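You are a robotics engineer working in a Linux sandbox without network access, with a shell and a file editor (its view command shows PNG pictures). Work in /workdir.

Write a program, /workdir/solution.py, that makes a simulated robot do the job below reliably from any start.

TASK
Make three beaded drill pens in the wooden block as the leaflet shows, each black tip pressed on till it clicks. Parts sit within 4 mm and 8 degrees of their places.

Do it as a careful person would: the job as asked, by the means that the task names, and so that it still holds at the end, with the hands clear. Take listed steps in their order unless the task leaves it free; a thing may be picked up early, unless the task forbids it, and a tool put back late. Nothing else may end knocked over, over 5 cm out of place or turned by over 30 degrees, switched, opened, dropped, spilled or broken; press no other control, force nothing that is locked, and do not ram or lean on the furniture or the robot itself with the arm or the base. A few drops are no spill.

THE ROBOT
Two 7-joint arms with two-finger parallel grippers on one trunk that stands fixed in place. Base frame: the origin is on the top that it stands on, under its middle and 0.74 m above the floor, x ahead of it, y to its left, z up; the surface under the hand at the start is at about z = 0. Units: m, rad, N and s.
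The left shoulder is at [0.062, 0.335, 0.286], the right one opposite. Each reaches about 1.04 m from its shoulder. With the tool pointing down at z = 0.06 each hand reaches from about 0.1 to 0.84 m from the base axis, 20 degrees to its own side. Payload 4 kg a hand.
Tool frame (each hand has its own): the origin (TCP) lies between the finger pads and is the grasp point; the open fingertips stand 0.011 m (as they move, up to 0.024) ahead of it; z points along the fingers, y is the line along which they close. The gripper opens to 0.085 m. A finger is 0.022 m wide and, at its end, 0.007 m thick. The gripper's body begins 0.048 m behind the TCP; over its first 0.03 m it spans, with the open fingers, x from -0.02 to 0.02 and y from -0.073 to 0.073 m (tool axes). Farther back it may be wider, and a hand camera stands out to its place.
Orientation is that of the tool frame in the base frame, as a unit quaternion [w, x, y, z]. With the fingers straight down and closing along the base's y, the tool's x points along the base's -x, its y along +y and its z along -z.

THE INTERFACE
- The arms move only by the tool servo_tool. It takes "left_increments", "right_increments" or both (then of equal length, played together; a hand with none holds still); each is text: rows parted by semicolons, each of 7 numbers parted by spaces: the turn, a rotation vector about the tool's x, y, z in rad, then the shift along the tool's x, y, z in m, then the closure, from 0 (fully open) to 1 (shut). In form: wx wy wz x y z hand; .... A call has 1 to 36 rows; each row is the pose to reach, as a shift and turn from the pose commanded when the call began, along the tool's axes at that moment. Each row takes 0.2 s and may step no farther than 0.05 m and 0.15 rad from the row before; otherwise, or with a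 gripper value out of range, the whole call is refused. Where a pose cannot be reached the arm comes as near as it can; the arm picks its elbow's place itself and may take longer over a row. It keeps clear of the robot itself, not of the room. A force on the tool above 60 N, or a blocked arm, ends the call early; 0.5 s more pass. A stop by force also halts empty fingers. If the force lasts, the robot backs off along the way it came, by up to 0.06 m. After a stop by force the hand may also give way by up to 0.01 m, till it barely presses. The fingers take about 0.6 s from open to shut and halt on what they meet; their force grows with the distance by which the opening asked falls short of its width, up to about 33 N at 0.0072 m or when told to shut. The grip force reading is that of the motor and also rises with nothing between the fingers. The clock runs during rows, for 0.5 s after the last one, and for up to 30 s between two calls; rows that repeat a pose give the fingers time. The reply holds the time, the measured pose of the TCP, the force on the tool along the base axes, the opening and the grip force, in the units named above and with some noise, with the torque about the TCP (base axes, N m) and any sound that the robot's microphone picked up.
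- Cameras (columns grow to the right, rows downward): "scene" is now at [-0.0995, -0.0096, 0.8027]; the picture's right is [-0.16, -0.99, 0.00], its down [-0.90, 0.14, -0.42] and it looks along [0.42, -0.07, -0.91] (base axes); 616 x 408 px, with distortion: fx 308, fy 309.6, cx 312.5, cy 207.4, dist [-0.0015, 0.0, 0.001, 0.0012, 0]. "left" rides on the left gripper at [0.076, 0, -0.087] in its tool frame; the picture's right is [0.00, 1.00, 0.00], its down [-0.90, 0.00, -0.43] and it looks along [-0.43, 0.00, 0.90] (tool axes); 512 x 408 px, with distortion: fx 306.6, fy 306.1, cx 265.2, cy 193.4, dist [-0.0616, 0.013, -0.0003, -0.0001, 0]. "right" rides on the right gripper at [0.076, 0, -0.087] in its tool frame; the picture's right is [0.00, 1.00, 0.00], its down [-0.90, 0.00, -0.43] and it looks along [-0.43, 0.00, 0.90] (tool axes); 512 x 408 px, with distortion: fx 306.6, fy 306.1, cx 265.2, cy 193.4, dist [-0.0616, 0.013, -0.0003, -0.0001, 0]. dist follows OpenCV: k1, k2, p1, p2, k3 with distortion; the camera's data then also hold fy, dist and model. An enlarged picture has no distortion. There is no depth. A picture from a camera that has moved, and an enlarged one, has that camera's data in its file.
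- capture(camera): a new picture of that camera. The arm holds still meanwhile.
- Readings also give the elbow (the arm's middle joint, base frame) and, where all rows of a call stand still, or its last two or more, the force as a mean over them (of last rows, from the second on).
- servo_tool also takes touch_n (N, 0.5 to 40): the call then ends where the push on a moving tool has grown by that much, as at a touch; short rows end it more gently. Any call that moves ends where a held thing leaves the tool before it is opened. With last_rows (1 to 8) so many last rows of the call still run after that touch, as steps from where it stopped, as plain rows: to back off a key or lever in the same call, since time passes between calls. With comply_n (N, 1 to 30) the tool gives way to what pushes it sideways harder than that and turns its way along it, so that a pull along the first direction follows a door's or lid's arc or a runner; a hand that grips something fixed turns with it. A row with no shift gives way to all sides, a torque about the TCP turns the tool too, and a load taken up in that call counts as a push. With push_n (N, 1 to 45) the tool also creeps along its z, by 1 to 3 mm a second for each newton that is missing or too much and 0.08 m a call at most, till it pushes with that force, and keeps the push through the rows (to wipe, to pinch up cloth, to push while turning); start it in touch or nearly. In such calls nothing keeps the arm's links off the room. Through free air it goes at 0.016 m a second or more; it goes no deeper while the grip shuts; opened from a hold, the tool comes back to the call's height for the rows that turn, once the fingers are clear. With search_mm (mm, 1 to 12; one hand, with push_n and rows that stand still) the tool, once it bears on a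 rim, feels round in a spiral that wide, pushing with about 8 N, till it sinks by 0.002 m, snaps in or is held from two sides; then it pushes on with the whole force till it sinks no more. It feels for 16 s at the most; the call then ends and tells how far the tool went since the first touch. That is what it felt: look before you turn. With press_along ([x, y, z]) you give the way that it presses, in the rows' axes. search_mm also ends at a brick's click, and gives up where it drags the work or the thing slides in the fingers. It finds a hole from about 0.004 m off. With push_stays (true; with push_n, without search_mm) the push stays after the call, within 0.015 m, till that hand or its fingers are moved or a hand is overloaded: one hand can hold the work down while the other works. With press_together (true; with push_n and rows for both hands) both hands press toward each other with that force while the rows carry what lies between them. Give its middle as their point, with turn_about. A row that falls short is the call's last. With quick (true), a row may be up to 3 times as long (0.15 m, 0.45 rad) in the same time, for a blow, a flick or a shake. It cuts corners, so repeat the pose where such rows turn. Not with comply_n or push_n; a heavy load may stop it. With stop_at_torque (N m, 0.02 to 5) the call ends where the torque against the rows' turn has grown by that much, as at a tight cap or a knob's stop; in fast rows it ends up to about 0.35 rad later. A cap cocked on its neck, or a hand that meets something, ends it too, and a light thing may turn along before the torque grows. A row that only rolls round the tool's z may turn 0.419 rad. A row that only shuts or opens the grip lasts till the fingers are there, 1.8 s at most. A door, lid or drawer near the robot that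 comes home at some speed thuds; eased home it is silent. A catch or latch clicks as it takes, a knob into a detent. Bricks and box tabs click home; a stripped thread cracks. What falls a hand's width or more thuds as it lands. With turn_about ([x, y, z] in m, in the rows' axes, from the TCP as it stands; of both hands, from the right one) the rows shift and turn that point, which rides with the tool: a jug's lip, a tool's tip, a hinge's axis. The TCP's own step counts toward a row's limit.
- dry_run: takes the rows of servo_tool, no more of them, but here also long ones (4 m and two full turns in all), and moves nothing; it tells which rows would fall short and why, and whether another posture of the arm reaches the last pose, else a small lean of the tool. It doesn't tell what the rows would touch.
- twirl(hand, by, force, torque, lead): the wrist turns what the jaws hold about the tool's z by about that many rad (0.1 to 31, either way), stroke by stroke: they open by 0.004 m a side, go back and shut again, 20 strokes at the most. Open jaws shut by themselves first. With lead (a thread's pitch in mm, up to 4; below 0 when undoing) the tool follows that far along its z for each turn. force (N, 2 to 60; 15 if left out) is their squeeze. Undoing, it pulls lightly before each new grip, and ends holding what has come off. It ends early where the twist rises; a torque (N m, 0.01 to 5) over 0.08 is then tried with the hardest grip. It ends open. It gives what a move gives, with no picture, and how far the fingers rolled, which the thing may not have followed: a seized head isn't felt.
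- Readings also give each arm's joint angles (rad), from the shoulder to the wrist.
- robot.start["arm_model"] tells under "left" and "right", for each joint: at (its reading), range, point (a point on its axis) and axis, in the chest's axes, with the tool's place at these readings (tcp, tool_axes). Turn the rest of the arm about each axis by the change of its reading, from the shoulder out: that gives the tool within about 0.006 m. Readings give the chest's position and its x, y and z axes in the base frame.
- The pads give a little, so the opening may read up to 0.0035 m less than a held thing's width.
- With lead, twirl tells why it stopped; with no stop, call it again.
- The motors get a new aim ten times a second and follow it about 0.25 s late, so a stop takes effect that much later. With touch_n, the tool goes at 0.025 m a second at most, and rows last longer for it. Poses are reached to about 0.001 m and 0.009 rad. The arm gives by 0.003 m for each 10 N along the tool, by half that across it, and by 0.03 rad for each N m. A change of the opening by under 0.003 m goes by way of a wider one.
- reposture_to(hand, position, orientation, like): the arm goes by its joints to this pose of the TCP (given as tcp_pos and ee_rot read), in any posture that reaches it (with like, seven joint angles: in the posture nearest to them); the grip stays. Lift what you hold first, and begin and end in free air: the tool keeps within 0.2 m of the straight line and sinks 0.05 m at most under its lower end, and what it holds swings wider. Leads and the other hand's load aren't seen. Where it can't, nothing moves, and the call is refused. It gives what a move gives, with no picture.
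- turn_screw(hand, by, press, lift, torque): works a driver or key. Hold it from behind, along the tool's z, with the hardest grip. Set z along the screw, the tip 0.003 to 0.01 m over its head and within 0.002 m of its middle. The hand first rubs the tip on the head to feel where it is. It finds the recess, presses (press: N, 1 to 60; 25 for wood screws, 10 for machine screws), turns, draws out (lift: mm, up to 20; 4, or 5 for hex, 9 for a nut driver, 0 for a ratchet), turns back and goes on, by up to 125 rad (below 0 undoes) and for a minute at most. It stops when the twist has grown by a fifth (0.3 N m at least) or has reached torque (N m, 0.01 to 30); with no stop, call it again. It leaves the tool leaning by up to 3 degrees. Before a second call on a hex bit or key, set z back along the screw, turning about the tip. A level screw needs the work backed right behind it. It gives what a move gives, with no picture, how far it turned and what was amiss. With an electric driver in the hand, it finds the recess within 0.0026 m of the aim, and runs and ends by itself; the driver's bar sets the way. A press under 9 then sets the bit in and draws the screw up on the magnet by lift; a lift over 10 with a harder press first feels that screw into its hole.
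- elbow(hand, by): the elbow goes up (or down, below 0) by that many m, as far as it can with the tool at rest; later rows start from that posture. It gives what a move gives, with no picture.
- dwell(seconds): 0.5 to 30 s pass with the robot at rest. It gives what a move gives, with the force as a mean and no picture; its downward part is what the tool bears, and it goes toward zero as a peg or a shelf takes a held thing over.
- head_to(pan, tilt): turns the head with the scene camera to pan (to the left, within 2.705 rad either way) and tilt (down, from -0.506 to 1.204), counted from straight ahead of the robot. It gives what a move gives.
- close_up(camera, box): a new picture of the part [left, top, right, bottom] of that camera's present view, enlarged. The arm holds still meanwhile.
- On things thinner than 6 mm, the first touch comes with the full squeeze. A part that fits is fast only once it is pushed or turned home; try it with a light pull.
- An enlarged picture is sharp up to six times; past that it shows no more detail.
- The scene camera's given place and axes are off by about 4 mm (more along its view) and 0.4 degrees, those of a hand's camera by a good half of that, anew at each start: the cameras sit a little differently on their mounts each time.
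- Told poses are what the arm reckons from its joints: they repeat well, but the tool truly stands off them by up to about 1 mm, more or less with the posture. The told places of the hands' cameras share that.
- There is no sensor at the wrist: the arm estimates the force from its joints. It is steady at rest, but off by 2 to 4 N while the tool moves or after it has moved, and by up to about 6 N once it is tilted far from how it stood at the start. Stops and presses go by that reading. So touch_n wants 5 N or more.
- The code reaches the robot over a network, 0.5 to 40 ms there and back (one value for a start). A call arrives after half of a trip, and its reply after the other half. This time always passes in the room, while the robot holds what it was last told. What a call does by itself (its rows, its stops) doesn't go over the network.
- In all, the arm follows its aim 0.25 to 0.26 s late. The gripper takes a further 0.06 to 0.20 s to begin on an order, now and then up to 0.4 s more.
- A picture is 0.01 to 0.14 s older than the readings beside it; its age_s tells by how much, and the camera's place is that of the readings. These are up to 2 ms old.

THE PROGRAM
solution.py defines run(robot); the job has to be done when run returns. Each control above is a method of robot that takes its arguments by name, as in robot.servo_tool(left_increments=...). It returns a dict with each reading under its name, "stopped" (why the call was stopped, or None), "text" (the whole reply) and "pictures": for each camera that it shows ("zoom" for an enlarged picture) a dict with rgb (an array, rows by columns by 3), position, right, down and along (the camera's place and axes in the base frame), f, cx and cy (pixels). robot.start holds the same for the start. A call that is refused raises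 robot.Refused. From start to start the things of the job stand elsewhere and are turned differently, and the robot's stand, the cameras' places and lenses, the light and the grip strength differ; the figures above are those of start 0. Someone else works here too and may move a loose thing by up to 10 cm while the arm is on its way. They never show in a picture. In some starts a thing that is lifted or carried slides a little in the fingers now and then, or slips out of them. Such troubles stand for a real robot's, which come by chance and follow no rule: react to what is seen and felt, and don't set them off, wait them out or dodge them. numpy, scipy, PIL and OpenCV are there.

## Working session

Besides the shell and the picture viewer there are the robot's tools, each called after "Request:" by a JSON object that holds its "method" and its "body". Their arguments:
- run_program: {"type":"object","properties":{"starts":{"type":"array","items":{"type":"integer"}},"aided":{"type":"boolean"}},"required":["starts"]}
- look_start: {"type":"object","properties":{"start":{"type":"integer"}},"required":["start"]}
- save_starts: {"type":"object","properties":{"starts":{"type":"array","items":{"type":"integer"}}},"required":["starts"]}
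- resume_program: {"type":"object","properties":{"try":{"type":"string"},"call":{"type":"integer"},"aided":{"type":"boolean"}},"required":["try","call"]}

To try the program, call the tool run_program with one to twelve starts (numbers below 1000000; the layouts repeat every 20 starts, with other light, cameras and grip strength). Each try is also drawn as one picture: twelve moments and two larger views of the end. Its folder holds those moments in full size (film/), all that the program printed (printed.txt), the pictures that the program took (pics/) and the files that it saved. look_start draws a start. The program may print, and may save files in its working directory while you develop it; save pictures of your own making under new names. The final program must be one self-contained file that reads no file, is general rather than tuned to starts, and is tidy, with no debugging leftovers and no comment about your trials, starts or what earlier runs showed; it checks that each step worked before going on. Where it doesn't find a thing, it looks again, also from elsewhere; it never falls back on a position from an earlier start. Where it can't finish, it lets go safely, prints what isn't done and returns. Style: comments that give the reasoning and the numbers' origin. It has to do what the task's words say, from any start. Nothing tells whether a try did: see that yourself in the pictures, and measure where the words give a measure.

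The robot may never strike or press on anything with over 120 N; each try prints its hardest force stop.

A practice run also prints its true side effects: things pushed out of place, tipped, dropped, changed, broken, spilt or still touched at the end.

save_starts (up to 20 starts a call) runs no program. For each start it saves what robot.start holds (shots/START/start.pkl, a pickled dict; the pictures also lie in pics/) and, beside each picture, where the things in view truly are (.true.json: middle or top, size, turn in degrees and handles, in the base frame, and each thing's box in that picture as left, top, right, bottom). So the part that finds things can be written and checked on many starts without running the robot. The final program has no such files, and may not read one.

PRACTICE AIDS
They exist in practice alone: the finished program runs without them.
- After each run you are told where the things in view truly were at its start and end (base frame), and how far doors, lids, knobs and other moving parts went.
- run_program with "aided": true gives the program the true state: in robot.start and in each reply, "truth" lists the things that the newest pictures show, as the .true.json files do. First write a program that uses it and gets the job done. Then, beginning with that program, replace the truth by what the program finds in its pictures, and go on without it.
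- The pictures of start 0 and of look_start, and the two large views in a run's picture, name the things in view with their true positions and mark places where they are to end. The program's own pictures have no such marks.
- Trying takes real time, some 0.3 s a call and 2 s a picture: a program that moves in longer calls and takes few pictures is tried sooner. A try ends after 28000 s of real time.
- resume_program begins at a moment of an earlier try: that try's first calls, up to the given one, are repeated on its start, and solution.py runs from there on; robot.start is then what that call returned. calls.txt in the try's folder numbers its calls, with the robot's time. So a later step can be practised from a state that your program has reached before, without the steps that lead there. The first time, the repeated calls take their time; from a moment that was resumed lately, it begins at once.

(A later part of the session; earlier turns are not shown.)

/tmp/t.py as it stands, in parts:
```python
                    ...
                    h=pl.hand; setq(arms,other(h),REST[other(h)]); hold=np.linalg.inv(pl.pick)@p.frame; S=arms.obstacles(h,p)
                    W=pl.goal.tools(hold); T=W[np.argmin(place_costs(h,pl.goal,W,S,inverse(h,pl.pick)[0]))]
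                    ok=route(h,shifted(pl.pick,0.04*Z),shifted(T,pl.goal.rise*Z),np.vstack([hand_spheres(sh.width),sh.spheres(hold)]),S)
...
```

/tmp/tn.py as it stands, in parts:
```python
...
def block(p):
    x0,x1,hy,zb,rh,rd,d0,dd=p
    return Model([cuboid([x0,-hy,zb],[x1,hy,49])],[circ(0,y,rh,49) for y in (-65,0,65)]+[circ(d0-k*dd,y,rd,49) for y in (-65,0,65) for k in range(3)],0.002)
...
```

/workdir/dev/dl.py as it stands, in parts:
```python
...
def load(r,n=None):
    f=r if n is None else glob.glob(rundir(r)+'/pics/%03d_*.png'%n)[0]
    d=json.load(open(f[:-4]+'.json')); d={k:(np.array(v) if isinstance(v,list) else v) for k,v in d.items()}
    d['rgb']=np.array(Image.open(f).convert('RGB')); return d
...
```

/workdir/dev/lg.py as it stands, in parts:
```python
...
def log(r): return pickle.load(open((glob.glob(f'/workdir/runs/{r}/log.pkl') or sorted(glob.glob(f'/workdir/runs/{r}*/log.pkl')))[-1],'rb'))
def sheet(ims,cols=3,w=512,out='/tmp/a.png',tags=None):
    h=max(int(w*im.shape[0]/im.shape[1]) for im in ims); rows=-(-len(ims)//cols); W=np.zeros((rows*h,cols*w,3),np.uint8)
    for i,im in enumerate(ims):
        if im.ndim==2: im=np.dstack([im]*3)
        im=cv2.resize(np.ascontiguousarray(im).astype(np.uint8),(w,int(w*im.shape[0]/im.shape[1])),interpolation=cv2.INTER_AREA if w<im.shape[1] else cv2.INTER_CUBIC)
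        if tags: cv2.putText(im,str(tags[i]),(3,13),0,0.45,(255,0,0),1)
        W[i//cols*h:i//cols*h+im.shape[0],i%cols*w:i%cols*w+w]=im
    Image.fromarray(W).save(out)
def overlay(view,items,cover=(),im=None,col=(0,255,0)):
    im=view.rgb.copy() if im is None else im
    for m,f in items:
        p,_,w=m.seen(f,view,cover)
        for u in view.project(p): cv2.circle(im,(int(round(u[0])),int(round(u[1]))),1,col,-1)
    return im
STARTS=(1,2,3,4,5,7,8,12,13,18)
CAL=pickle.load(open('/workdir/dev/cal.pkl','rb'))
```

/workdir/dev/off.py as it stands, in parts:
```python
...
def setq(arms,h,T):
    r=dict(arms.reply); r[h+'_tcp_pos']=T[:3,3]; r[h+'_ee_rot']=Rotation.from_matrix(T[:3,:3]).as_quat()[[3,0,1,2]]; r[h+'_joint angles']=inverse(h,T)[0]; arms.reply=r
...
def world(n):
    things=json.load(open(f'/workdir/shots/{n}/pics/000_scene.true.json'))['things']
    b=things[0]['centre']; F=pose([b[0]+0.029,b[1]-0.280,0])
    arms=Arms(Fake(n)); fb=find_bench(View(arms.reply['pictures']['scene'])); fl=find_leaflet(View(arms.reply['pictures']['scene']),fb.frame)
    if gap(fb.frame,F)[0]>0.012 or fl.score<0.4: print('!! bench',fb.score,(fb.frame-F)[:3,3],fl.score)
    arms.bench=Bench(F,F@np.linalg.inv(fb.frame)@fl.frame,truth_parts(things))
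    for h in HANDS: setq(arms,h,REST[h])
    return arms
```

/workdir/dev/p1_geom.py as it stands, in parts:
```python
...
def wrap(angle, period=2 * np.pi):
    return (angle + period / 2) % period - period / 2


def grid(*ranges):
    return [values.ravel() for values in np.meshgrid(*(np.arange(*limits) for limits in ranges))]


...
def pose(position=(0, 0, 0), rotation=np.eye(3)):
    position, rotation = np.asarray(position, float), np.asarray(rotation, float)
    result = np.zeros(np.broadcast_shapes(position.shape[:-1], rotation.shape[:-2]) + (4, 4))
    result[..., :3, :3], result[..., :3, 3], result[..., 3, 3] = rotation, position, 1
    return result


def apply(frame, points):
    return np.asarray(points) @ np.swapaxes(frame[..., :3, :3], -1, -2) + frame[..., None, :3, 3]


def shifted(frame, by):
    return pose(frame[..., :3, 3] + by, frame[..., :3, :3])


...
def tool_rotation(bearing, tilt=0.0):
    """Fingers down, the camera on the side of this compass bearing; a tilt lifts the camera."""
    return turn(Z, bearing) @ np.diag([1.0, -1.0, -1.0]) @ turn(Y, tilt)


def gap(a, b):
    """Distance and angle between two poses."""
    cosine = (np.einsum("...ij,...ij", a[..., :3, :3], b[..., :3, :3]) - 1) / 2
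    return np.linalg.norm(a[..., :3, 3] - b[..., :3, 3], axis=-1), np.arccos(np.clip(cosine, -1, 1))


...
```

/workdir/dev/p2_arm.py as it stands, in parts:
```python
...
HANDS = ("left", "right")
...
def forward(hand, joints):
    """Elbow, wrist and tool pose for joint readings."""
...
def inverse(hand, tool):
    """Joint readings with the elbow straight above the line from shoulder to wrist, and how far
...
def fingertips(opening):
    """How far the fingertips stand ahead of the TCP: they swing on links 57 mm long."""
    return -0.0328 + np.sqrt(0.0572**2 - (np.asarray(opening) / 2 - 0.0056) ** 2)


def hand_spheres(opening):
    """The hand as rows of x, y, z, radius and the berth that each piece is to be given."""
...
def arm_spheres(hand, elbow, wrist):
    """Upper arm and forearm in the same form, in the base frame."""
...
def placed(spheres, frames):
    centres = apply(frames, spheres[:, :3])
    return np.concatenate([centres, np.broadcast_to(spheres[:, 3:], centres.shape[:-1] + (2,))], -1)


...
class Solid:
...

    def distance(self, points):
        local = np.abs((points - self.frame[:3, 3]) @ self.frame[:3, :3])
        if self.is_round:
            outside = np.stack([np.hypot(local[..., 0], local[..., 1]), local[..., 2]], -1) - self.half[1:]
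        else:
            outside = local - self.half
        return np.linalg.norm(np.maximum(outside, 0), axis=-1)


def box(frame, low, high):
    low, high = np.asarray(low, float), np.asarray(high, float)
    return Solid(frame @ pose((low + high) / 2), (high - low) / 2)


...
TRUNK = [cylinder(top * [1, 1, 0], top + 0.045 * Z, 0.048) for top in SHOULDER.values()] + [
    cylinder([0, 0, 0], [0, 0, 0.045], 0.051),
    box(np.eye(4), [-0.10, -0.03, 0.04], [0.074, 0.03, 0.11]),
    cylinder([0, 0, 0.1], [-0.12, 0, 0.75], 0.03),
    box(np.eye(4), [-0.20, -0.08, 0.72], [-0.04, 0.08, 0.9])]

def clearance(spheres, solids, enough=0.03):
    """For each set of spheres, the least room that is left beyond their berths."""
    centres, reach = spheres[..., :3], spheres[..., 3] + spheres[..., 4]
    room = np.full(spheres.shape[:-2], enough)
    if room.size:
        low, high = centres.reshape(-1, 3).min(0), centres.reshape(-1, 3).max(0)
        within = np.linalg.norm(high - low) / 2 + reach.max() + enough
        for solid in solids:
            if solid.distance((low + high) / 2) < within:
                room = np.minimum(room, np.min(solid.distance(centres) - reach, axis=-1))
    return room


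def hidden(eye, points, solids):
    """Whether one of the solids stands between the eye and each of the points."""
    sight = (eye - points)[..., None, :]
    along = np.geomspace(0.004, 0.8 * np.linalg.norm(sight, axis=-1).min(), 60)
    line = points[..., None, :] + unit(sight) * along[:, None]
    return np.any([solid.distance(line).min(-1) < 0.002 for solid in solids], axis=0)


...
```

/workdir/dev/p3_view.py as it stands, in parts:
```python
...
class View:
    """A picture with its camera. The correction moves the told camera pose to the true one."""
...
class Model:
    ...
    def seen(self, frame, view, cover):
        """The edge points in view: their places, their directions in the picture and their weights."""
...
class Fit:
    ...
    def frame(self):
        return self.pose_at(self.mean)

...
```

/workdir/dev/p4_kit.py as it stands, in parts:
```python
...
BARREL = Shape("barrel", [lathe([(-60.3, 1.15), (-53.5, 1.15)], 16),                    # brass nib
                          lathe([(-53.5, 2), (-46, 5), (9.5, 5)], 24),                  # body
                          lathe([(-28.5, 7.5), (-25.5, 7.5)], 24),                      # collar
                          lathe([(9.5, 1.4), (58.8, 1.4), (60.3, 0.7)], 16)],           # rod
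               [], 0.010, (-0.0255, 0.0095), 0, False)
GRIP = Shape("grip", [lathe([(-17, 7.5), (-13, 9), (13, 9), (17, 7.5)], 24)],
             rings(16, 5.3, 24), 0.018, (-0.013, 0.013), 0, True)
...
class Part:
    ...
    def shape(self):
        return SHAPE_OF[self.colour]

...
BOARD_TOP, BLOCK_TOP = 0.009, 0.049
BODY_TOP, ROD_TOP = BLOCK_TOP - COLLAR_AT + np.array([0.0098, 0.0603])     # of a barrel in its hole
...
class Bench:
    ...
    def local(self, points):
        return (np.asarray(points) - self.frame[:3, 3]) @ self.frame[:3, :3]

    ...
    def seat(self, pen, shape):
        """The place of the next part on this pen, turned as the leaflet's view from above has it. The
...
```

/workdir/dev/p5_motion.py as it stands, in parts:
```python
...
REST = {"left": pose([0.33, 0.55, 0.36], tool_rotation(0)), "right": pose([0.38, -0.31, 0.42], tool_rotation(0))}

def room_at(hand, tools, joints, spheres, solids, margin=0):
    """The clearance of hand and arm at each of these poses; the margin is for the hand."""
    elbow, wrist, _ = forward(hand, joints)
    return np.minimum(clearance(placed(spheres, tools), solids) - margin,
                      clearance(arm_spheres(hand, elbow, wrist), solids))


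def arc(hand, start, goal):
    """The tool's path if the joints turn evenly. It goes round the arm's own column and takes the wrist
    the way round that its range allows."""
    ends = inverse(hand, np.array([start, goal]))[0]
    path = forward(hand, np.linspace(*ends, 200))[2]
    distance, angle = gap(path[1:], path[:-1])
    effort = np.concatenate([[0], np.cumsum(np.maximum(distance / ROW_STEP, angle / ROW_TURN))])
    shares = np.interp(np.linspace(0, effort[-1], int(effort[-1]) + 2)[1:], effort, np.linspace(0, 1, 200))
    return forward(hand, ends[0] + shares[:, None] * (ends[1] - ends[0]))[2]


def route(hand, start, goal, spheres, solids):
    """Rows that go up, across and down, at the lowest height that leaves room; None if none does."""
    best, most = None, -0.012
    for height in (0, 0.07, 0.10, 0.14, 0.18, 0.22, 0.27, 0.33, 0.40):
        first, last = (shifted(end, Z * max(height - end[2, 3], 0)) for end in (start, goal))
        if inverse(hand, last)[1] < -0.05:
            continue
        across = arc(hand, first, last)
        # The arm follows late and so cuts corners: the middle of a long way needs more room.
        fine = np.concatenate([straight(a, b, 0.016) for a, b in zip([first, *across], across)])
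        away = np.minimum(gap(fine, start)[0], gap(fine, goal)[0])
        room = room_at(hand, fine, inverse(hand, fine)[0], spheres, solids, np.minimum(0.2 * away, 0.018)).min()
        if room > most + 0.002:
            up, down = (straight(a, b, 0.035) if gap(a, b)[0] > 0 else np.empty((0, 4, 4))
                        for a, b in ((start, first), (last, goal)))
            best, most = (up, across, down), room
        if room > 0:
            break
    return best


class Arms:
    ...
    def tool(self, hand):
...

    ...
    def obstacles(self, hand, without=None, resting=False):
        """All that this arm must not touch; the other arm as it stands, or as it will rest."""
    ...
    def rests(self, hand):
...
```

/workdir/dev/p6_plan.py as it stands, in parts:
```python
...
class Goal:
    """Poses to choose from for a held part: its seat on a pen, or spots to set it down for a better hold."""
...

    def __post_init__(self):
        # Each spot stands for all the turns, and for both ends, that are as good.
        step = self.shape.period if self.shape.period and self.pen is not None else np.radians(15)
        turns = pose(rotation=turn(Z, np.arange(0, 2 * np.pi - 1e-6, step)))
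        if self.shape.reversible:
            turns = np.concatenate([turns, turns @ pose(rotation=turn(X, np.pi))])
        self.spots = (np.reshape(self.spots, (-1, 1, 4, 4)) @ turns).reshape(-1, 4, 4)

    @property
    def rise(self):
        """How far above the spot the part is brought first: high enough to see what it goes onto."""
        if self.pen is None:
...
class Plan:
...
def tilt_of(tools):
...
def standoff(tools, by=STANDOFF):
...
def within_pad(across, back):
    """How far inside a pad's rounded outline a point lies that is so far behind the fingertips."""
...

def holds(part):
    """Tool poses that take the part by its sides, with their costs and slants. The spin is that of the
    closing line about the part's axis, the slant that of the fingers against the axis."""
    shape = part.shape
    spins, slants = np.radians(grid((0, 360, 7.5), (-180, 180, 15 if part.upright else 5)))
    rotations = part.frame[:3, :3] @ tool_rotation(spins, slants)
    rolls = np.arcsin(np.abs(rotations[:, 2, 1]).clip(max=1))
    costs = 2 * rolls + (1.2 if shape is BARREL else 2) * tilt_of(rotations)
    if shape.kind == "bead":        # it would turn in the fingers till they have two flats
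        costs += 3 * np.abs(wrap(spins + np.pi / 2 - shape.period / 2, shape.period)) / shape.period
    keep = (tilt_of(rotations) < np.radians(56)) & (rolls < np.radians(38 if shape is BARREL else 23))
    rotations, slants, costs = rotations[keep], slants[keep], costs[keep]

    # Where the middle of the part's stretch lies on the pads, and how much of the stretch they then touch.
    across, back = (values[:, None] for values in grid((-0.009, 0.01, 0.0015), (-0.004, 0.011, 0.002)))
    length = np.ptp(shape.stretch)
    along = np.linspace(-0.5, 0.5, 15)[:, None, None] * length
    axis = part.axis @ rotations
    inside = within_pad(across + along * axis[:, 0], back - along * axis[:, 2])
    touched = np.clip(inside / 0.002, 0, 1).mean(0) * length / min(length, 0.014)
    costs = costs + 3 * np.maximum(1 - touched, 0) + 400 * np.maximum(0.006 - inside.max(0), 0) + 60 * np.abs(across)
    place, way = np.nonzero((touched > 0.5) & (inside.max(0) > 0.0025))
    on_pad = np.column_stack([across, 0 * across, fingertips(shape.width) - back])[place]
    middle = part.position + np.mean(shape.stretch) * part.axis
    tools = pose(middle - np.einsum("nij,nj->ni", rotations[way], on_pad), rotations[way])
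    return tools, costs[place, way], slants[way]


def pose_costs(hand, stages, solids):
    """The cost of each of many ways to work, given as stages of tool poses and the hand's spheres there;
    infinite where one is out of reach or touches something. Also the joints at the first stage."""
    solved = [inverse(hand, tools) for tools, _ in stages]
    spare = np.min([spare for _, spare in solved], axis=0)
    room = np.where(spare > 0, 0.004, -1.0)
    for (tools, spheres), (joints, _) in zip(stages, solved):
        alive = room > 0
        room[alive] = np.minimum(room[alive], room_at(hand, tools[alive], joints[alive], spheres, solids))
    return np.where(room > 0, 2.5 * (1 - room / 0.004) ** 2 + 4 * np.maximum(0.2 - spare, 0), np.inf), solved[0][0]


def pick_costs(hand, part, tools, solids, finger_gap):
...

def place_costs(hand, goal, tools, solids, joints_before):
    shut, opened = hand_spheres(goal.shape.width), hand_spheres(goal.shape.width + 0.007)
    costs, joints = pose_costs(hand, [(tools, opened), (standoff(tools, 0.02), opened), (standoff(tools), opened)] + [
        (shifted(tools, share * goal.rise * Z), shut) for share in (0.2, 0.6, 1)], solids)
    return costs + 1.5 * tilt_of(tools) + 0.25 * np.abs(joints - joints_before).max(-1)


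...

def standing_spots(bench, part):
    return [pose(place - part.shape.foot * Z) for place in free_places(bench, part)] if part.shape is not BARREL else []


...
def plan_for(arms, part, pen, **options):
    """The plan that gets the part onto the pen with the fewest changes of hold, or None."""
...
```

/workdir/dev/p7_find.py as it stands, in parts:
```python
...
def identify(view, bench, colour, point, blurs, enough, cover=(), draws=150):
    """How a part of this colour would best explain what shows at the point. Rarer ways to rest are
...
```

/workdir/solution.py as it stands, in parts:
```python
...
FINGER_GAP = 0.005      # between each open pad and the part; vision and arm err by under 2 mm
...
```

View /workdir/start0/pics/000_scene.png

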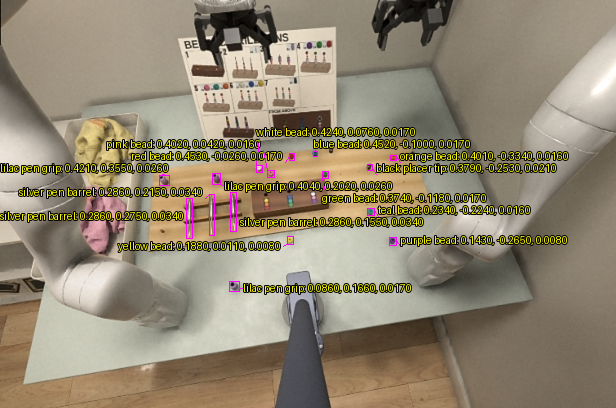

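```bash
cd /workdir && cat > /tmp/u.py <<'E'
exec(open('/workdir/dev/off.py').read())
import cProfile,pstats
arms=world(0); b=arms.bench
for pen in range(3): b.pens[pen].append(Part('silver',b.seat(pen,BARREL)))
b.loose=[p for p in b.loose if p.colour!='silver']
p=[p for p in b.loose if p.colour=='lilac'][0]
print(p.position)
tools,own,sl=holds(p); print(len(tools))
i=np.argsort(own)[:400]
for h in HANDS:
    S=arms.obstacles(h,p,resting=True)
    t=time.time(); c,j=pick_costs(h,p,tools[i],S,FINGER_GAP); print(h,time.time()-t,np.isfinite(c).sum(),np.sort(c+own[i])[:5], len(S))
    k=i[np.argmin(c+own[i])]; hold=np.linalg.inv(tools[k])@p.frame; print(hold[:3,3],np.degrees(sl[k]))
    g=Goal(GRIP,b.seat(0,GRIP),0); W=g.tools(hold); t=time.time(); pc=place_costs(h,g,W,S,j[np.argmin(c+own[i])]); print(len(W),time.time()-t,pc.round(1))
    T=W[np.argmin(pc)]
    sp=hand_spheres(0.025); 
    for s in S:
        d=s.distance(placed(sp,T)[:,:3])-sp[:,3]-sp[:,4]
        if d.min()<0.004: print('  near',s.frame[:3,3],s.half,d.min(),sp[np.argmin(d)])
pr=cProfile.Profile(); pr.enable(); pl=plan_for(arms,p,0); pr.disable(); print(pl.cost,tilt_of(pl.pick)); pstats.Stats(pr).sort_stats('cumtime').print_stats(14)
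E
OMP_NUM_THREADS=1 timeout 500 python /tmp/u.py 2>&1 | cut -c1-200
```

```text
[0.086 0.166 0.017]
29472
left 0.0027060508728027344 0 [inf inf inf inf inf] 65
[0.    0.    0.014] 0.0
24 0.0049991607666015625 [inf inf inf inf inf inf inf inf inf inf inf inf inf inf inf inf inf inf inf inf inf inf inf inf]
  near [0.315 0.06  0.112] [0.001 0.001 0.025] -0.008501138365112754 [ 0.     0.    -0.058  0.01   0.002]
right 0.12721920013427734 295 [0. 0. 0. 0. 0.] 65
[0.    0.    0.014] 0.0
24 0.005024433135986328 [inf inf inf inf inf inf inf inf inf inf inf inf inf inf inf inf inf inf inf inf inf inf inf inf]
  near [0.315 0.06  0.112] [0.001 0.001 0.025] -0.008501138365112754 [ 0.     0.    -0.058  0.01   0.002]
1.7674317386558032 0.26179938779914974
         248428 function calls in 1.186 seconds

   Ordered by: cumulative time
   List reduced from 234 to 14 due to restriction <14>

   ncalls  tottime  percall  cumtime  percall filename:lineno(function)
        1    0.000    0.000    1.186    1.186 <string>:195(plan_for)
        1    0.003    0.003    1.171    1.171 <string>:126(best_plan)
       26    0.004    0.000    1.087    0.042 <string>:94(pose_costs)
      157    0.001    0.000    1.067    0.007 <string>:18(room_at)
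       14    0.000    0.000    0.996    0.071 <string>:106(pick_costs)
      314    0.036    0.000    0.992    0.003 <string>:139(clearance)
     9392    0.468    0.000    0.876    0.000 <string>:102(distance)
    13976    0.382    0.000    0.382    0.000 {method 'reduce' of 'numpy.ufunc' objects}
       12    0.000    0.000    0.098    0.008 <string>:119(place_costs)
      481    0.000    0.000    0.044    0.000 {method 'max' of 'numpy.ndarray' objects}
        1    0.003    0.003    0.037    0.037 <string>:66(holds)
```

```bash
cd /workdir && cat /tmp/d.py; cat > /tmp/odd.py <<'E'
exec(open('/workdir/dev/off.py').read())
out={}; ims=[]; tags=[]
for n in STARTS:
    L=log(f'011_start{n}'); arms=world(n); b=arms.bench; seen=set()
    for e in L:
        if e['tag']!='part': continue
        t=e['thing']; c=t['name'].split()[0]
        if not (5<t['tilt']<175) or c=='silver' or tuple(t['centre']) in seen: continue
        seen.add(tuple(t['centre']))
        v=View(e['pic'],CAL[n,e['hand']] if (n,e['hand']) in CAL else np.eye(4))
        p=identify(v,b,c,np.array(t['centre']),FINE,0.6,draws=200)
        print(n,c,(b.local(t['centre'])*1000).round(),t['tilt'],'fit',(b.local(p.position)*1000).round(),p.axis,round(p.score,2),flush=True)
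        out.setdefault(n,[]).append((c,pose(t['centre'],p.frame[:3,:3])))
        ims.append(overlay(v,[(p.shape.model,p.frame)])); tags.append(f'{n} {c}')
pickle.dump(out,open('/workdir/dev/odd.pkl','wb')); sheet(ims,5,300,tags=tags)
E
python -c "
import pickle;c=pickle.load(open('dev/cal.pkl','rb'));print(list(c)[:4], type(list(c.values())[0]))"; OMP_NUM_THREADS=1 timeout 500 python /tmp/odd.py
```

```text
exec(open('/workdir/dev/lg.py').read())
SV=pickle.load(open('/tmp/sv.pkl','rb')); ims=[]
for n in (map(int,sys.argv[1:]) if len(sys.argv)>1 else STARTS):
    L=log('011_start%d'%n); e0=[e for e in L if e['tag']=='scene wide'][0]
    Fb,Fl,C,_=SV[n]; B=Bench(Fb,Fl); t0=time.time()
    block=B.solids()+TRUNK+sum([arm_solids(h,e0['joints'][h]) for h in HANDS],[])
    V=[View(e['pic'],C) for e in L if e['tag']=='scene']
    S=sightings(V,B,block); t1=time.time()
    T=[t for t in L[-1]['truth'] if 'tilt' in t]; txt=[]
    for c in LOOKS:
        K=sorted([p for p in S if p.colour==c],key=lambda p:-p.score); s=''
        for p in K[:B.missing(c)+1]:
            d=min([np.linalg.norm(p.position-t['centre']) for t in T if t['name'].startswith(c)]+[1])*1000
            s+=' %.2f%s%s'%(p.score,'' if p.upright or c=='silver' else 'L',('/%.0f'%d if d<15 else '?'))
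            if d>=15 and p.score>0.22 or 4<d<15:
                v=min(V,key=lambda v:np.abs(v.project(p.position)/v.size-0.5).max()); im=cv2.getRectSubPix(overlay(v,[(p.shape.model,p.frame)],col=(0,255,0)) if 0 else v.rgb,(70,70),tuple(map(float,v.project(p.position)))); im=cv2.resize(im,(180,180),interpolation=cv2.INTER_CUBIC); cv2.putText(im,'%d %s %.2f %.0f'%(n,c,p.score,min(d,99)),(2,14),0,0.5,(255,0,0),1); ims.append(im)
        txt.append(c[:3]+s)
    print(n,len(S),'%.1fs'%(t1-t0),' | '.join(txt),flush=True)
sheet(ims[:50],10,180)
[(0, 'left'), (0, 'right'), (1, 'left'), (1, 'right')] <class 'numpy.ndarray'>
1 lilac [106. 418.  17.] 48 fit [107. 416.  17.] [0.112 0.737 0.666] 0.7
3 purple [-112.  -81.    8.] 90 fit [-111.  -81.    8.] [ 0.998  0.064 -0.   ] 0.5
3 lilac [153. 417.  14.] 60 fit [153. 416.  16.] [-0.009  0.858  0.514] 0.61
4 purple [-123. -232.    8.] 90 fit [-123. -230.    8.] [ 1.    -0.026 -0.002] 0.55
5 blue [-102. -415.    8.] 90 fit [-101. -414.    8.] [ 0.201  0.98  -0.002] 0.59
5 teal [-108. -229.    9.] 58 fit [-106. -229.   10.] [-0.848 -0.115  0.517] 0.64
8 lilac [180. 115.   8.] 90 fit [181. 115.   9.] [ 0.977  0.213 -0.01 ] 0.63
12 teal [-115. -168.    9.] 90 fit [-116. -168.    9.] [-0.991  0.13  -0.005] 0.66
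12 lilac [144. 417.  14.] 68 fit [143. 417.  15.] [0.021 0.915 0.402] 0.71
13 blue [-140.  -43.    8.] 90 fit [-140.  -44.    8.] [ 0.764  0.646 -0.008] 0.59
13 lilac [106. 418.  17.] 46 fit [107. 417.  18.] [-0.185  0.715  0.674] 0.63
```

View /tmp/a.png

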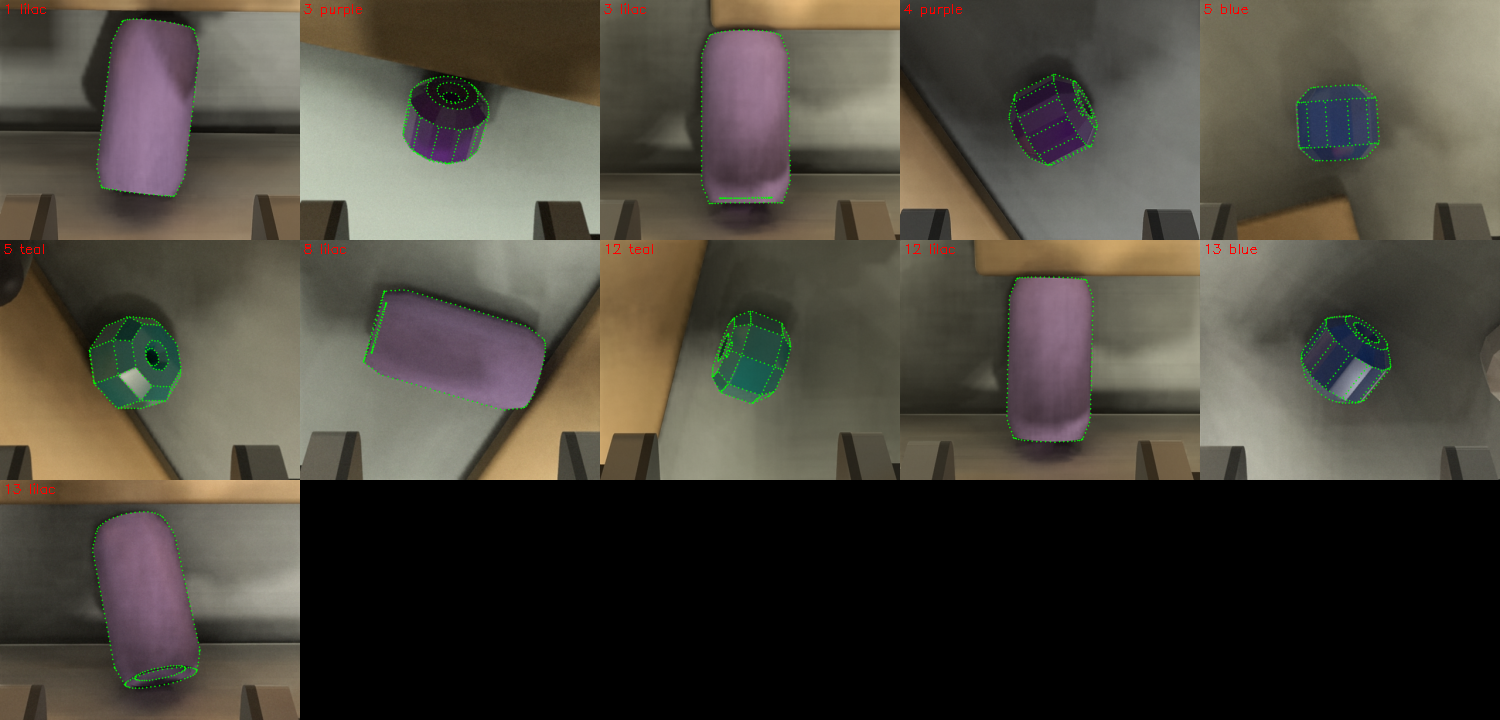

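```bash
cd /workdir && python - <<'E'
import re
def sub(f,a,b,n=1):
    s=open(f).read(); assert a in s,(f,a[:50]); open(f,'w').write(s.replace(a,b,n))
def between(f,a,b,new):
    s=open(f).read(); i=s.index(a); j=s.index(b,i) if b else len(s); open(f,'w').write(s[:i]+new+s[j:])
open('/workdir/dev/ed.py','w').write('''def sub(f,a,b,n=1):
    f='/workdir/dev/'+f; s=open(f).read(); assert s.count(a)>=1,(f,a[:60]); open(f,'w').write(s.replace(a,b,n))
def between(f,a,b,new):
    f='/workdir/dev/'+f; s=open(f).read(); i=s.index(a); j=s.index(b,i) if b else len(s); open(f,'w').write(s[:i]+new+s[j:])
''')
f='dev/p2_arm.py'
between(f,'    def distance(self, points):','def box(','''    def __post_init__(self):
        self.extent = np.abs(self.frame[:3, :3]) @ self.half

    def distance(self, points):
        x, y, z = np.moveaxis(np.abs((points - self.frame[:3, 3]) @ self.frame[:3, :3]), -1, 0)
        if self.is_round:
            x, y = 0, np.sqrt(x * x + y * y)
        return np.sqrt(sum(np.maximum(value - half, 0) ** 2 for value, half in zip((x, y, z), self.half)))


''')
between(f,'def clearance(','def hidden(','''def clearance(spheres, solids, enough=0.03):
    """For each set of spheres, the least room that is left beyond their berths."""
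    room = np.full(len(spheres), enough)
    if len(spheres):
        centres, reach = spheres[..., :3], spheres[0, :, 3] + spheres[0, :, 4]
        low, high = centres.min(0), centres.max(0)
        middles, extents = np.array([(solid.frame[:3, 3], solid.extent) for solid in solids]).swapaxes(0, 1)[:, :, None]
        apart = (np.abs(middles - (low + high) / 2) - extents - (high - low) / 2).max(-1)
        for solid, near in zip(solids, apart < reach + enough):
            if near.any():
                room = np.minimum(room, np.min(solid.distance(centres[:, near]) - reach[near], axis=-1))
    return room


''')
f='dev/p5_motion.py'
between(f,'def room_at(','def arc(','''def room_at(hand, tools, joints, spheres, solids, enough, margin=0):
    """The clearance of hand and arm at each of these poses; the margin is for the hand."""
    elbow, wrist, _ = forward(hand, joints)
    return np.minimum(clearance(placed(spheres, tools), solids, enough) - margin,
                      clearance(arm_spheres(hand, elbow, wrist), solids, enough))


''')
sub(f,'spheres, solids, np.minimum(0.2 * away, 0.018)).min()','spheres, solids, 0.02, np.minimum(0.2 * away, 0.018)).min()')
f='dev/p6_plan.py'
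between(f,'def holds(part):','def pose_costs(','''def holds(part):
    """Tool poses that take the part by its sides, and their costs. The spin is that of the closing line
    about the part's axis, the slant that of the fingers against the axis. Holds are of one kind if the
    part then sits alike in the hand; the slant is a kind's first number."""
    shape = part.shape
    spins, slants = np.radians(grid((0, 360, 7.5 if shape.period else 10), (-180, 180, 15 if part.upright else 5)))
    rotations = part.frame[:3, :3] @ tool_rotation(spins, slants)
    rolls = np.arcsin(np.abs(rotations[:, 2, 1]).clip(max=1))
    phases = np.abs(wrap(spins + np.pi / 2 - shape.period / 2, shape.period)) / shape.period if shape.period else 0 * spins
    costs = 2 * rolls + (1.2 if shape is BARREL else 2) * tilt_of(rotations)
    if shape.kind == "bead":        # it would turn in the fingers till they have two flats
        costs += 3 * phases
    keep = (tilt_of(rotations) < np.radians(56)) & (rolls < np.radians(38 if shape is BARREL else 23))
    rotations, slants, phases, costs = rotations[keep], slants[keep], phases[keep], costs[keep]

    # Where the middle of the part's stretch lies on the pads, and how much of the stretch they then touch.
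    across, back = (values[:, None] for values in grid((-0.008, 0.009, 0.002), (-0.004, 0.011, 0.0015)))
    length = np.ptp(shape.stretch)
    along = np.linspace(-0.5, 0.5, 15)[:, None, None] * length
    axis = part.axis @ rotations
    inside = within_pad(across + along * axis[:, 0], back - along * axis[:, 2])
    touched = np.clip(inside / 0.002, 0, 1).mean(0) * length / min(length, 0.012)
    costs = costs + 3 * np.maximum(1 - touched, 0) + 400 * np.maximum(0.006 - inside.max(0), 0) + 60 * np.abs(across)
    place, way = np.nonzero((touched > 0.5) & (inside.max(0) > 0.0025))
    on_pad = np.column_stack([across, 0 * across, fingertips(shape.width) - back])[place]
    middle = part.position + np.mean(shape.stretch) * part.axis
    tools = pose(middle - np.einsum("nij,nj->ni", rotations[way], on_pad), rotations[way])
    return tools, costs[place, way], np.column_stack([slants[way], phases[way].round(2), place])


''')
sub(f,'joints[alive], spheres, solids))','joints[alive], spheres, solids, 0.004))')
between(f,'def place_costs(','def standing_spots(','''def placings(hand, goal, hold, solids):
    """The tool poses for putting down a part that is held in this way, with their costs and joints."""
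    tools = goal.tools(hold)
    shut, opened = hand_spheres(goal.shape.width), hand_spheres(goal.shape.width + 0.007)
    costs, joints = pose_costs(hand, [(tools, opened), (standoff(tools, 0.02), opened), (standoff(tools), opened)] + [
        (shifted(tools, share * goal.rise * Z), shut) for share in (0.2, 0.6, 1)], solids)
    return tools, costs + 1.5 * tilt_of(tools), joints


def best_plan(arms, part, goal, hands=HANDS, finger_gap=FINGER_GAP, inertia=0.25):
    """The cheapest hold that also lets the part be brought to its goal, or None. Holds are tried in the
    order of the least that they can cost, so the search can stop soon after the first that works."""
    tools, own_costs, kinds = holds(part)
    in_hand, bounds = np.linalg.inv(tools) @ part.frame, own_costs.copy()
    for slant, first in zip(*np.unique(kinds[:, 0], return_index=True)):
        bounds[kinds[:, 0] == slant] += 1.5 * tilt_of(goal.tools(in_hand[first])).min(initial=np.inf)
    if goal.pen is not None and part.shape is not BARREL:       # the rod must stay clear of the palm
        rod = in_hand[:, :3, 3] - np.sign(in_hand[:, 2:3, 2]) * in_hand[:, :3, 2] * (ROD_TOP - goal.spots[0, 2, 3])
        bounds[(rod[:, 2] < -0.044) & (np.abs(rod[:, 0]) < 0.025)] = np.inf
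    order = np.argsort(bounds)[:np.isfinite(bounds).sum()]
    solids = {hand: arms.obstacles(hand, part, resting=True) for hand in hands}
    best, onward, failures = Plan(None, None, goal, 100), {}, Counter()
    for batch in np.split(order, range(400, len(order), 400)):
        if not len(batch) or bounds[batch[0]] > best.cost - 1.5:
            break
        options = []
        for hand in hands:
            costs, joints = pick_costs(hand, part, tools[batch], solids[hand], finger_gap)
            costs += inertia * np.abs(joints - inverse(hand, arms.tool(hand))[0]).max(-1) + 0.4 * arms.rests(hand)
            options += zip(costs + bounds[batch], costs + own_costs[batch], [hand] * len(batch), batch, joints)
        for bound, cost, hand, i, joints in sorted(options, key=lambda option: option[0]):
            if bound > best.cost - 0.5:
                break
            if failures[hand, kinds[i, 0]] > 8:
                continue
            kind = (hand, *kinds[i])
            if kind not in onward:
                onward[kind] = placings(hand, goal, in_hand[i], solids[hand])
                failures[hand, kinds[i, 0]] += not np.isfinite(onward[kind][1]).any()
            places, costs, joints_there = onward[kind]
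            costs = cost + costs + 0.25 * np.abs(joints_there - joints).max(-1)
            if costs.min(initial=np.inf) < best.cost - 0.2:
                spheres = hand_spheres(0.03)
                if (route(hand, arms.tool(hand), standoff(tools[i]), spheres, solids[hand]) and
                        route(hand, shifted(tools[i], 0.04 * Z), shifted(places[costs.argmin()], goal.rise * Z),
                              spheres, solids[hand])):
                    best = Plan(hand, tools[i], goal, costs.min())
                else:
                    failures[hand, kinds[i, 0]] += 2
    return best if best.hand else None


def free_places(bench, part):
    """A few places on the board to set a part down: roomy ones, and of those the ones near the block."""
    x, y = grid((-0.07, 0.135, 0.02), (-0.36, 0.37, 0.02))
    points = apply(bench.frame, np.column_stack([x, y, 0 * x + BOARD_TOP]))
    in_the_way = [solid for solid in bench.solids(part) + TRUNK if solid.frame[2, 3] > BOARD_TOP]
    room = np.min([solid.distance(points + 0.006 * Z) for solid in in_the_way], axis=0)
    merit, places = np.minimum(room, 0.06) - 0.05 * np.hypot(x - 0.06, y), []
    for i in np.argsort(-merit):
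        if room[i] > 0.025 and all(np.linalg.norm(points[i] - place) > 0.1 for place in places):
            places.append(points[i])
    return places[:3]


''')
E
python - <<'E'
s=open('/workdir/dev/off.py').read()
s=s.replace("    for h in HANDS: setq(arms,h,REST[h])","""    for c,f in pickle.load(open('/workdir/dev/odd.pkl','rb')).get(n,[]):
        arms.bench.loose=[p for p in arms.bench.loose if gap(p.frame,f)[0]>0.01]+[Part(c,f)]
    for h in HANDS: setq(arms,h,REST[h])""")
open('/workdir/dev/off.py','w').write(s)
s=open('/tmp/t.py').read()
s=s.replace("W=pl.goal.tools(hold); T=W[np.argmin(place_costs(h,pl.goal,W,S,inverse(h,pl.pick)[0]))]","W,cs,js=placings(h,pl.goal,hold,S); T=W[np.argmin(cs+0.25*abs(js-inverse(h,pl.pick)[0]).max(-1))]")
open('/tmp/t.py','w').write(s)
E
cp /tmp/t.py dev/tplan.py
(OMP_NUM_THREADS=1 timeout 500 python /tmp/t.py 0 1 2 3 4 5 6 7 8 9 > /tmp/o1 2>&1 &  OMP_NUM_THREADS=1 timeout 500 python /tmp/t.py 10 11 12 13 14 15 16 17 18 19 > /tmp/o2 2>&1; wait); cat /tmp/o1 /tmp/o2
```

```text
0 4s sil r 7.1 t30/60 (-6,5); sil r 6.6 t30/60 (-6,5); sil r 10.4 t36/60 (-8,4); lil r 1.7 t15/15 (0,1); pur l 4.1 t15/15 (4,5); tea r 3.6 t15/15 (4,4)
1 6s sil r 7.2 t30/60 (-6,5); sil r 6.7 t30/60 (-6,5); sil r 8.5 t36/55 (-8,4); lil l 8.9 t14/55 (6,2) ->LAY; lil l 1.3 t15/15 (-0,1); pin l 3.8 t15/15 (4,3); blu r 3.0 t15/15 (6,5); whi r 4.1 t30/30 (6,4)
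2 12s sil r 10.8 t36/60 (-8,3); sil r 7.3 t10/5 (-4,6) ->LAY 3s; sil r 8.0 t30/60 (-6,3); sil r 7.7 t20/5 (-4,5) ->LAY 4s; sil r 7.9 t30/60 (-6,3); lil r 1.4 t15/15 (0,1); lil l 1.7 t15/15 (-0,1); pin r 3.0 t15/15 (4,3); bla l 4.0 t15/15 (6,2)
3 26s sil r 7.2 t30/60 (-6,5); sil r 6.6 t30/60 (-6,5); sil r 8.4 t36/55 (-8,4); lil r 3.0 t31/5 (-0,5) ->LAY 10s; lil r 6.7 t40/50 (0,1); gre r 3.5 t15/15 (0,2); NO purple [-112.  -81.    8.] -0.0 10s; tea l 3.8 t15/15 (-4,3); pin r 3.6 t15/15 (4,4)
4 8s sil r 8.8 t36/55 (-8,4); sil r 10.0 t36/60 (-8,4); sil l 4.1 t35/35 (2,2) ->LAY 3s; sil r 8.8 t36/55 (-8,3); pur l 6.7 t40/50 (-6,4); tea r 4.9 t15/15 (6,4); yel r 3.0 t15/15 (4,4)
5 8s sil r 7.1 t30/60 (-6,5); sil r 6.5 t30/60 (-6,5); sil r 10.4 t36/60 (-8,4); lil r 1.5 t15/15 (-0,1); red r 4.2 t30/30 (6,5); ora r 3.7 t15/15 (4,3); tea l 7.0 t11/50 (8,2); yel r 3.1 t15/15 (4,3); blu l 8.6 t55/35 (-8,6)
6 13s sil r 10.8 t36/60 (-8,3); sil r 7.2 t10/5 (-4,6) ->LAY 4s; sil r 8.0 t30/60 (-6,3); sil r 7.7 t20/5 (-4,5) ->LAY 4s; sil r 7.9 t30/60 (-6,3); lil r 1.4 t15/15 (-0,1); lil r 1.5 t15/15 (-0,1); red l 4.5 t15/15 (-6,5); bla l 3.7 t15/15 (4,2)
7 4s sil r 7.1 t30/60 (-6,5); sil r 8.5 t31/60 (-8,3); sil r 10.0 t36/60 (-8,3); lil r 1.4 t15/15 (-0,0); lil r 2.2 t15/15 (0,1); red r 3.1 t15/15 (6,5)
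8 5s sil r 7.1 t30/60 (-6,5); sil r 6.5 t30/60 (-6,5); sil r 10.4 t36/60 (-8,4); lil r 6.8 t39/50 (-6,5); lil r 1.6 t15/15 (-0,1); pur r 2.8 t15/15 (2,3); ora l 3.9 t15/15 (-4,3)
9 9s sil r 7.1 t30/60 (-6,5); sil r 6.5 t30/60 (-6,5); sil r 10.4 t36/60 (-8,4); lil r 2.5 t28/10 (-0,5) ->LAY 5s; lil r 7.6 t41/50 (0,-3); pur r 3.1 t15/15 (6,5); blu r 3.4 t15/15 (4,3)
10 4s sil r 7.1 t30/60 (-6,5); sil r 6.5 t30/60 (-6,5); sil r 10.4 t36/60 (-8,4); lil l 1.4 t15/15 (0,1); red l 9.0 t45/45 (8,2); gre l 2.9 t15/15 (2,3); tea l 3.2 t15/15 (-4,3); pin r 3.6 t15/15 (4,4); yel r 3.1 t15/15 (6,5)
11 3s sil r 7.0 t30/60 (-6,5); sil r 8.5 t31/60 (-8,3); sil r 10.0 t36/60 (-8,4); lil r 1.4 t15/15 (0,1); pin r 3.4 t15/15 (4,4)
12 18s sil r 10.6 t36/60 (-8,3); sil l 4.0 t35/35 (2,2) ->LAY; sil r 10.6 t36/60 (-8,4); sil l 6.1 t31/30 (-0,1) ->LAY; sil l 4.1 t40/40 (2,2) ->LAY; sil l 4.0 t40/40 (2,2) ->LAY; lil l 1.3 t15/15 (0,0); lil l 2.4 t19/5 (-0,5) ->LAY 5s; lil l 7.3 t41/50 (0,-3); ora r 3.0 t15/15 (4,4); tea l 8.0 t40/50 (-6,3)
13 24s sil r 8.8 t36/55 (-8,4); sil r 10.0 t36/60 (-8,4); sil l 4.1 t35/35 (2,2) ->LAY; sil r 8.8 t36/55 (-8,3); lil l 3.8 t22/20 (-2,4) ->LAY 6s; lil l 5.6 t40/50 (-0,1); pur r 4.3 t30/30 (6,4); NO blue [-140.  -43.    8.] -0.0 9s
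14 7s sil r 8.8 t36/55 (-8,3); sil r 10.0 t36/60 (-8,3); sil l 4.1 t35/35 (2,2) ->LAY 3s; sil r 8.8 t36/55 (-8,4); lil r 1.2 t15/15 (0,0); pin r 3.2 t15/15 (6,3); whi r 3.2 t15/15 (0,4)
15 12s sil r 10.7 t36/60 (-8,3); sil r 7.1 t10/5 (-4,6) ->LAY 4s; sil r 7.9 t30/60 (-6,3); sil r 7.7 t20/5 (-4,5) ->LAY 4s; sil r 7.9 t30/60 (-6,3); lil r 1.4 t15/15 (0,0); lil l 1.7 t15/15 (0,1); pur r 3.2 t15/15 (6,5); tea r 3.1 t15/15 (6,4); pin r 3.2 t15/15 (4,3); blu r 3.2 t15/15 (6,5)
16 6s sil r 7.1 t30/60 (-6,5); sil r 6.5 t30/60 (-6,5); sil r 10.4 t36/60 (-8,4); lil r 1.5 t15/15 (0,1); gre r 6.7 t30/30 (8,4); ora r 3.9 t15/15 (6,3); whi r 6.1 t30/30 (8,5)
17 11s sil r 7.1 t30/60 (-6,5); sil r 6.5 t30/60 (-6,5); sil r 10.4 t36/60 (-8,4); lil r 1.4 t15/15 (0,1); lil r 2.4 t21/0 (-0,5) ->LAY 5s; lil l 7.9 t41/50 (0,-3); tea l 4.8 t30/30 (6,4); pin r 6.1 t30/30 (8,4); yel r 3.2 t15/15 (6,5); blu r 3.2 t15/15 (6,5); whi r 3.0 t15/15 (6,5); bla l 3.7 t15/15 (2,2)
18 12s sil r 9.1 t31/60 (-8,3); sil r 6.1 t0/0 (-4,6) ->LAY 3s; sil r 6.6 t30/60 (-6,5); sil r 6.9 t18/16 (-4,2) ->LAY 4s; sil r 7.4 t30/60 (-6,3); lil r 1.3 t15/15 (0,0); lil r 1.3 t15/15 (-0,1); lil r 1.9 t15/15 (-0,1); red r 3.2 t15/15 (6,5); blu l 3.7 t15/15 (6,5); whi l 3.2 t15/15 (-6,5); bla r 3.4 t15/15 (4,2)
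19 8s sil r 8.8 t36/55 (-8,4); sil r 10.0 t36/60 (-8,4); sil l 4.1 t35/35 (2,2) ->LAY 3s; sil r 8.8 t36/55 (-8,3); lil r 1.2 t15/15 (-0,0); lil l 2.4 t15/15 (0,1); pur l 3.1 t15/15 (-2,3); bla l 4.9 t15/15 (4,1)
```

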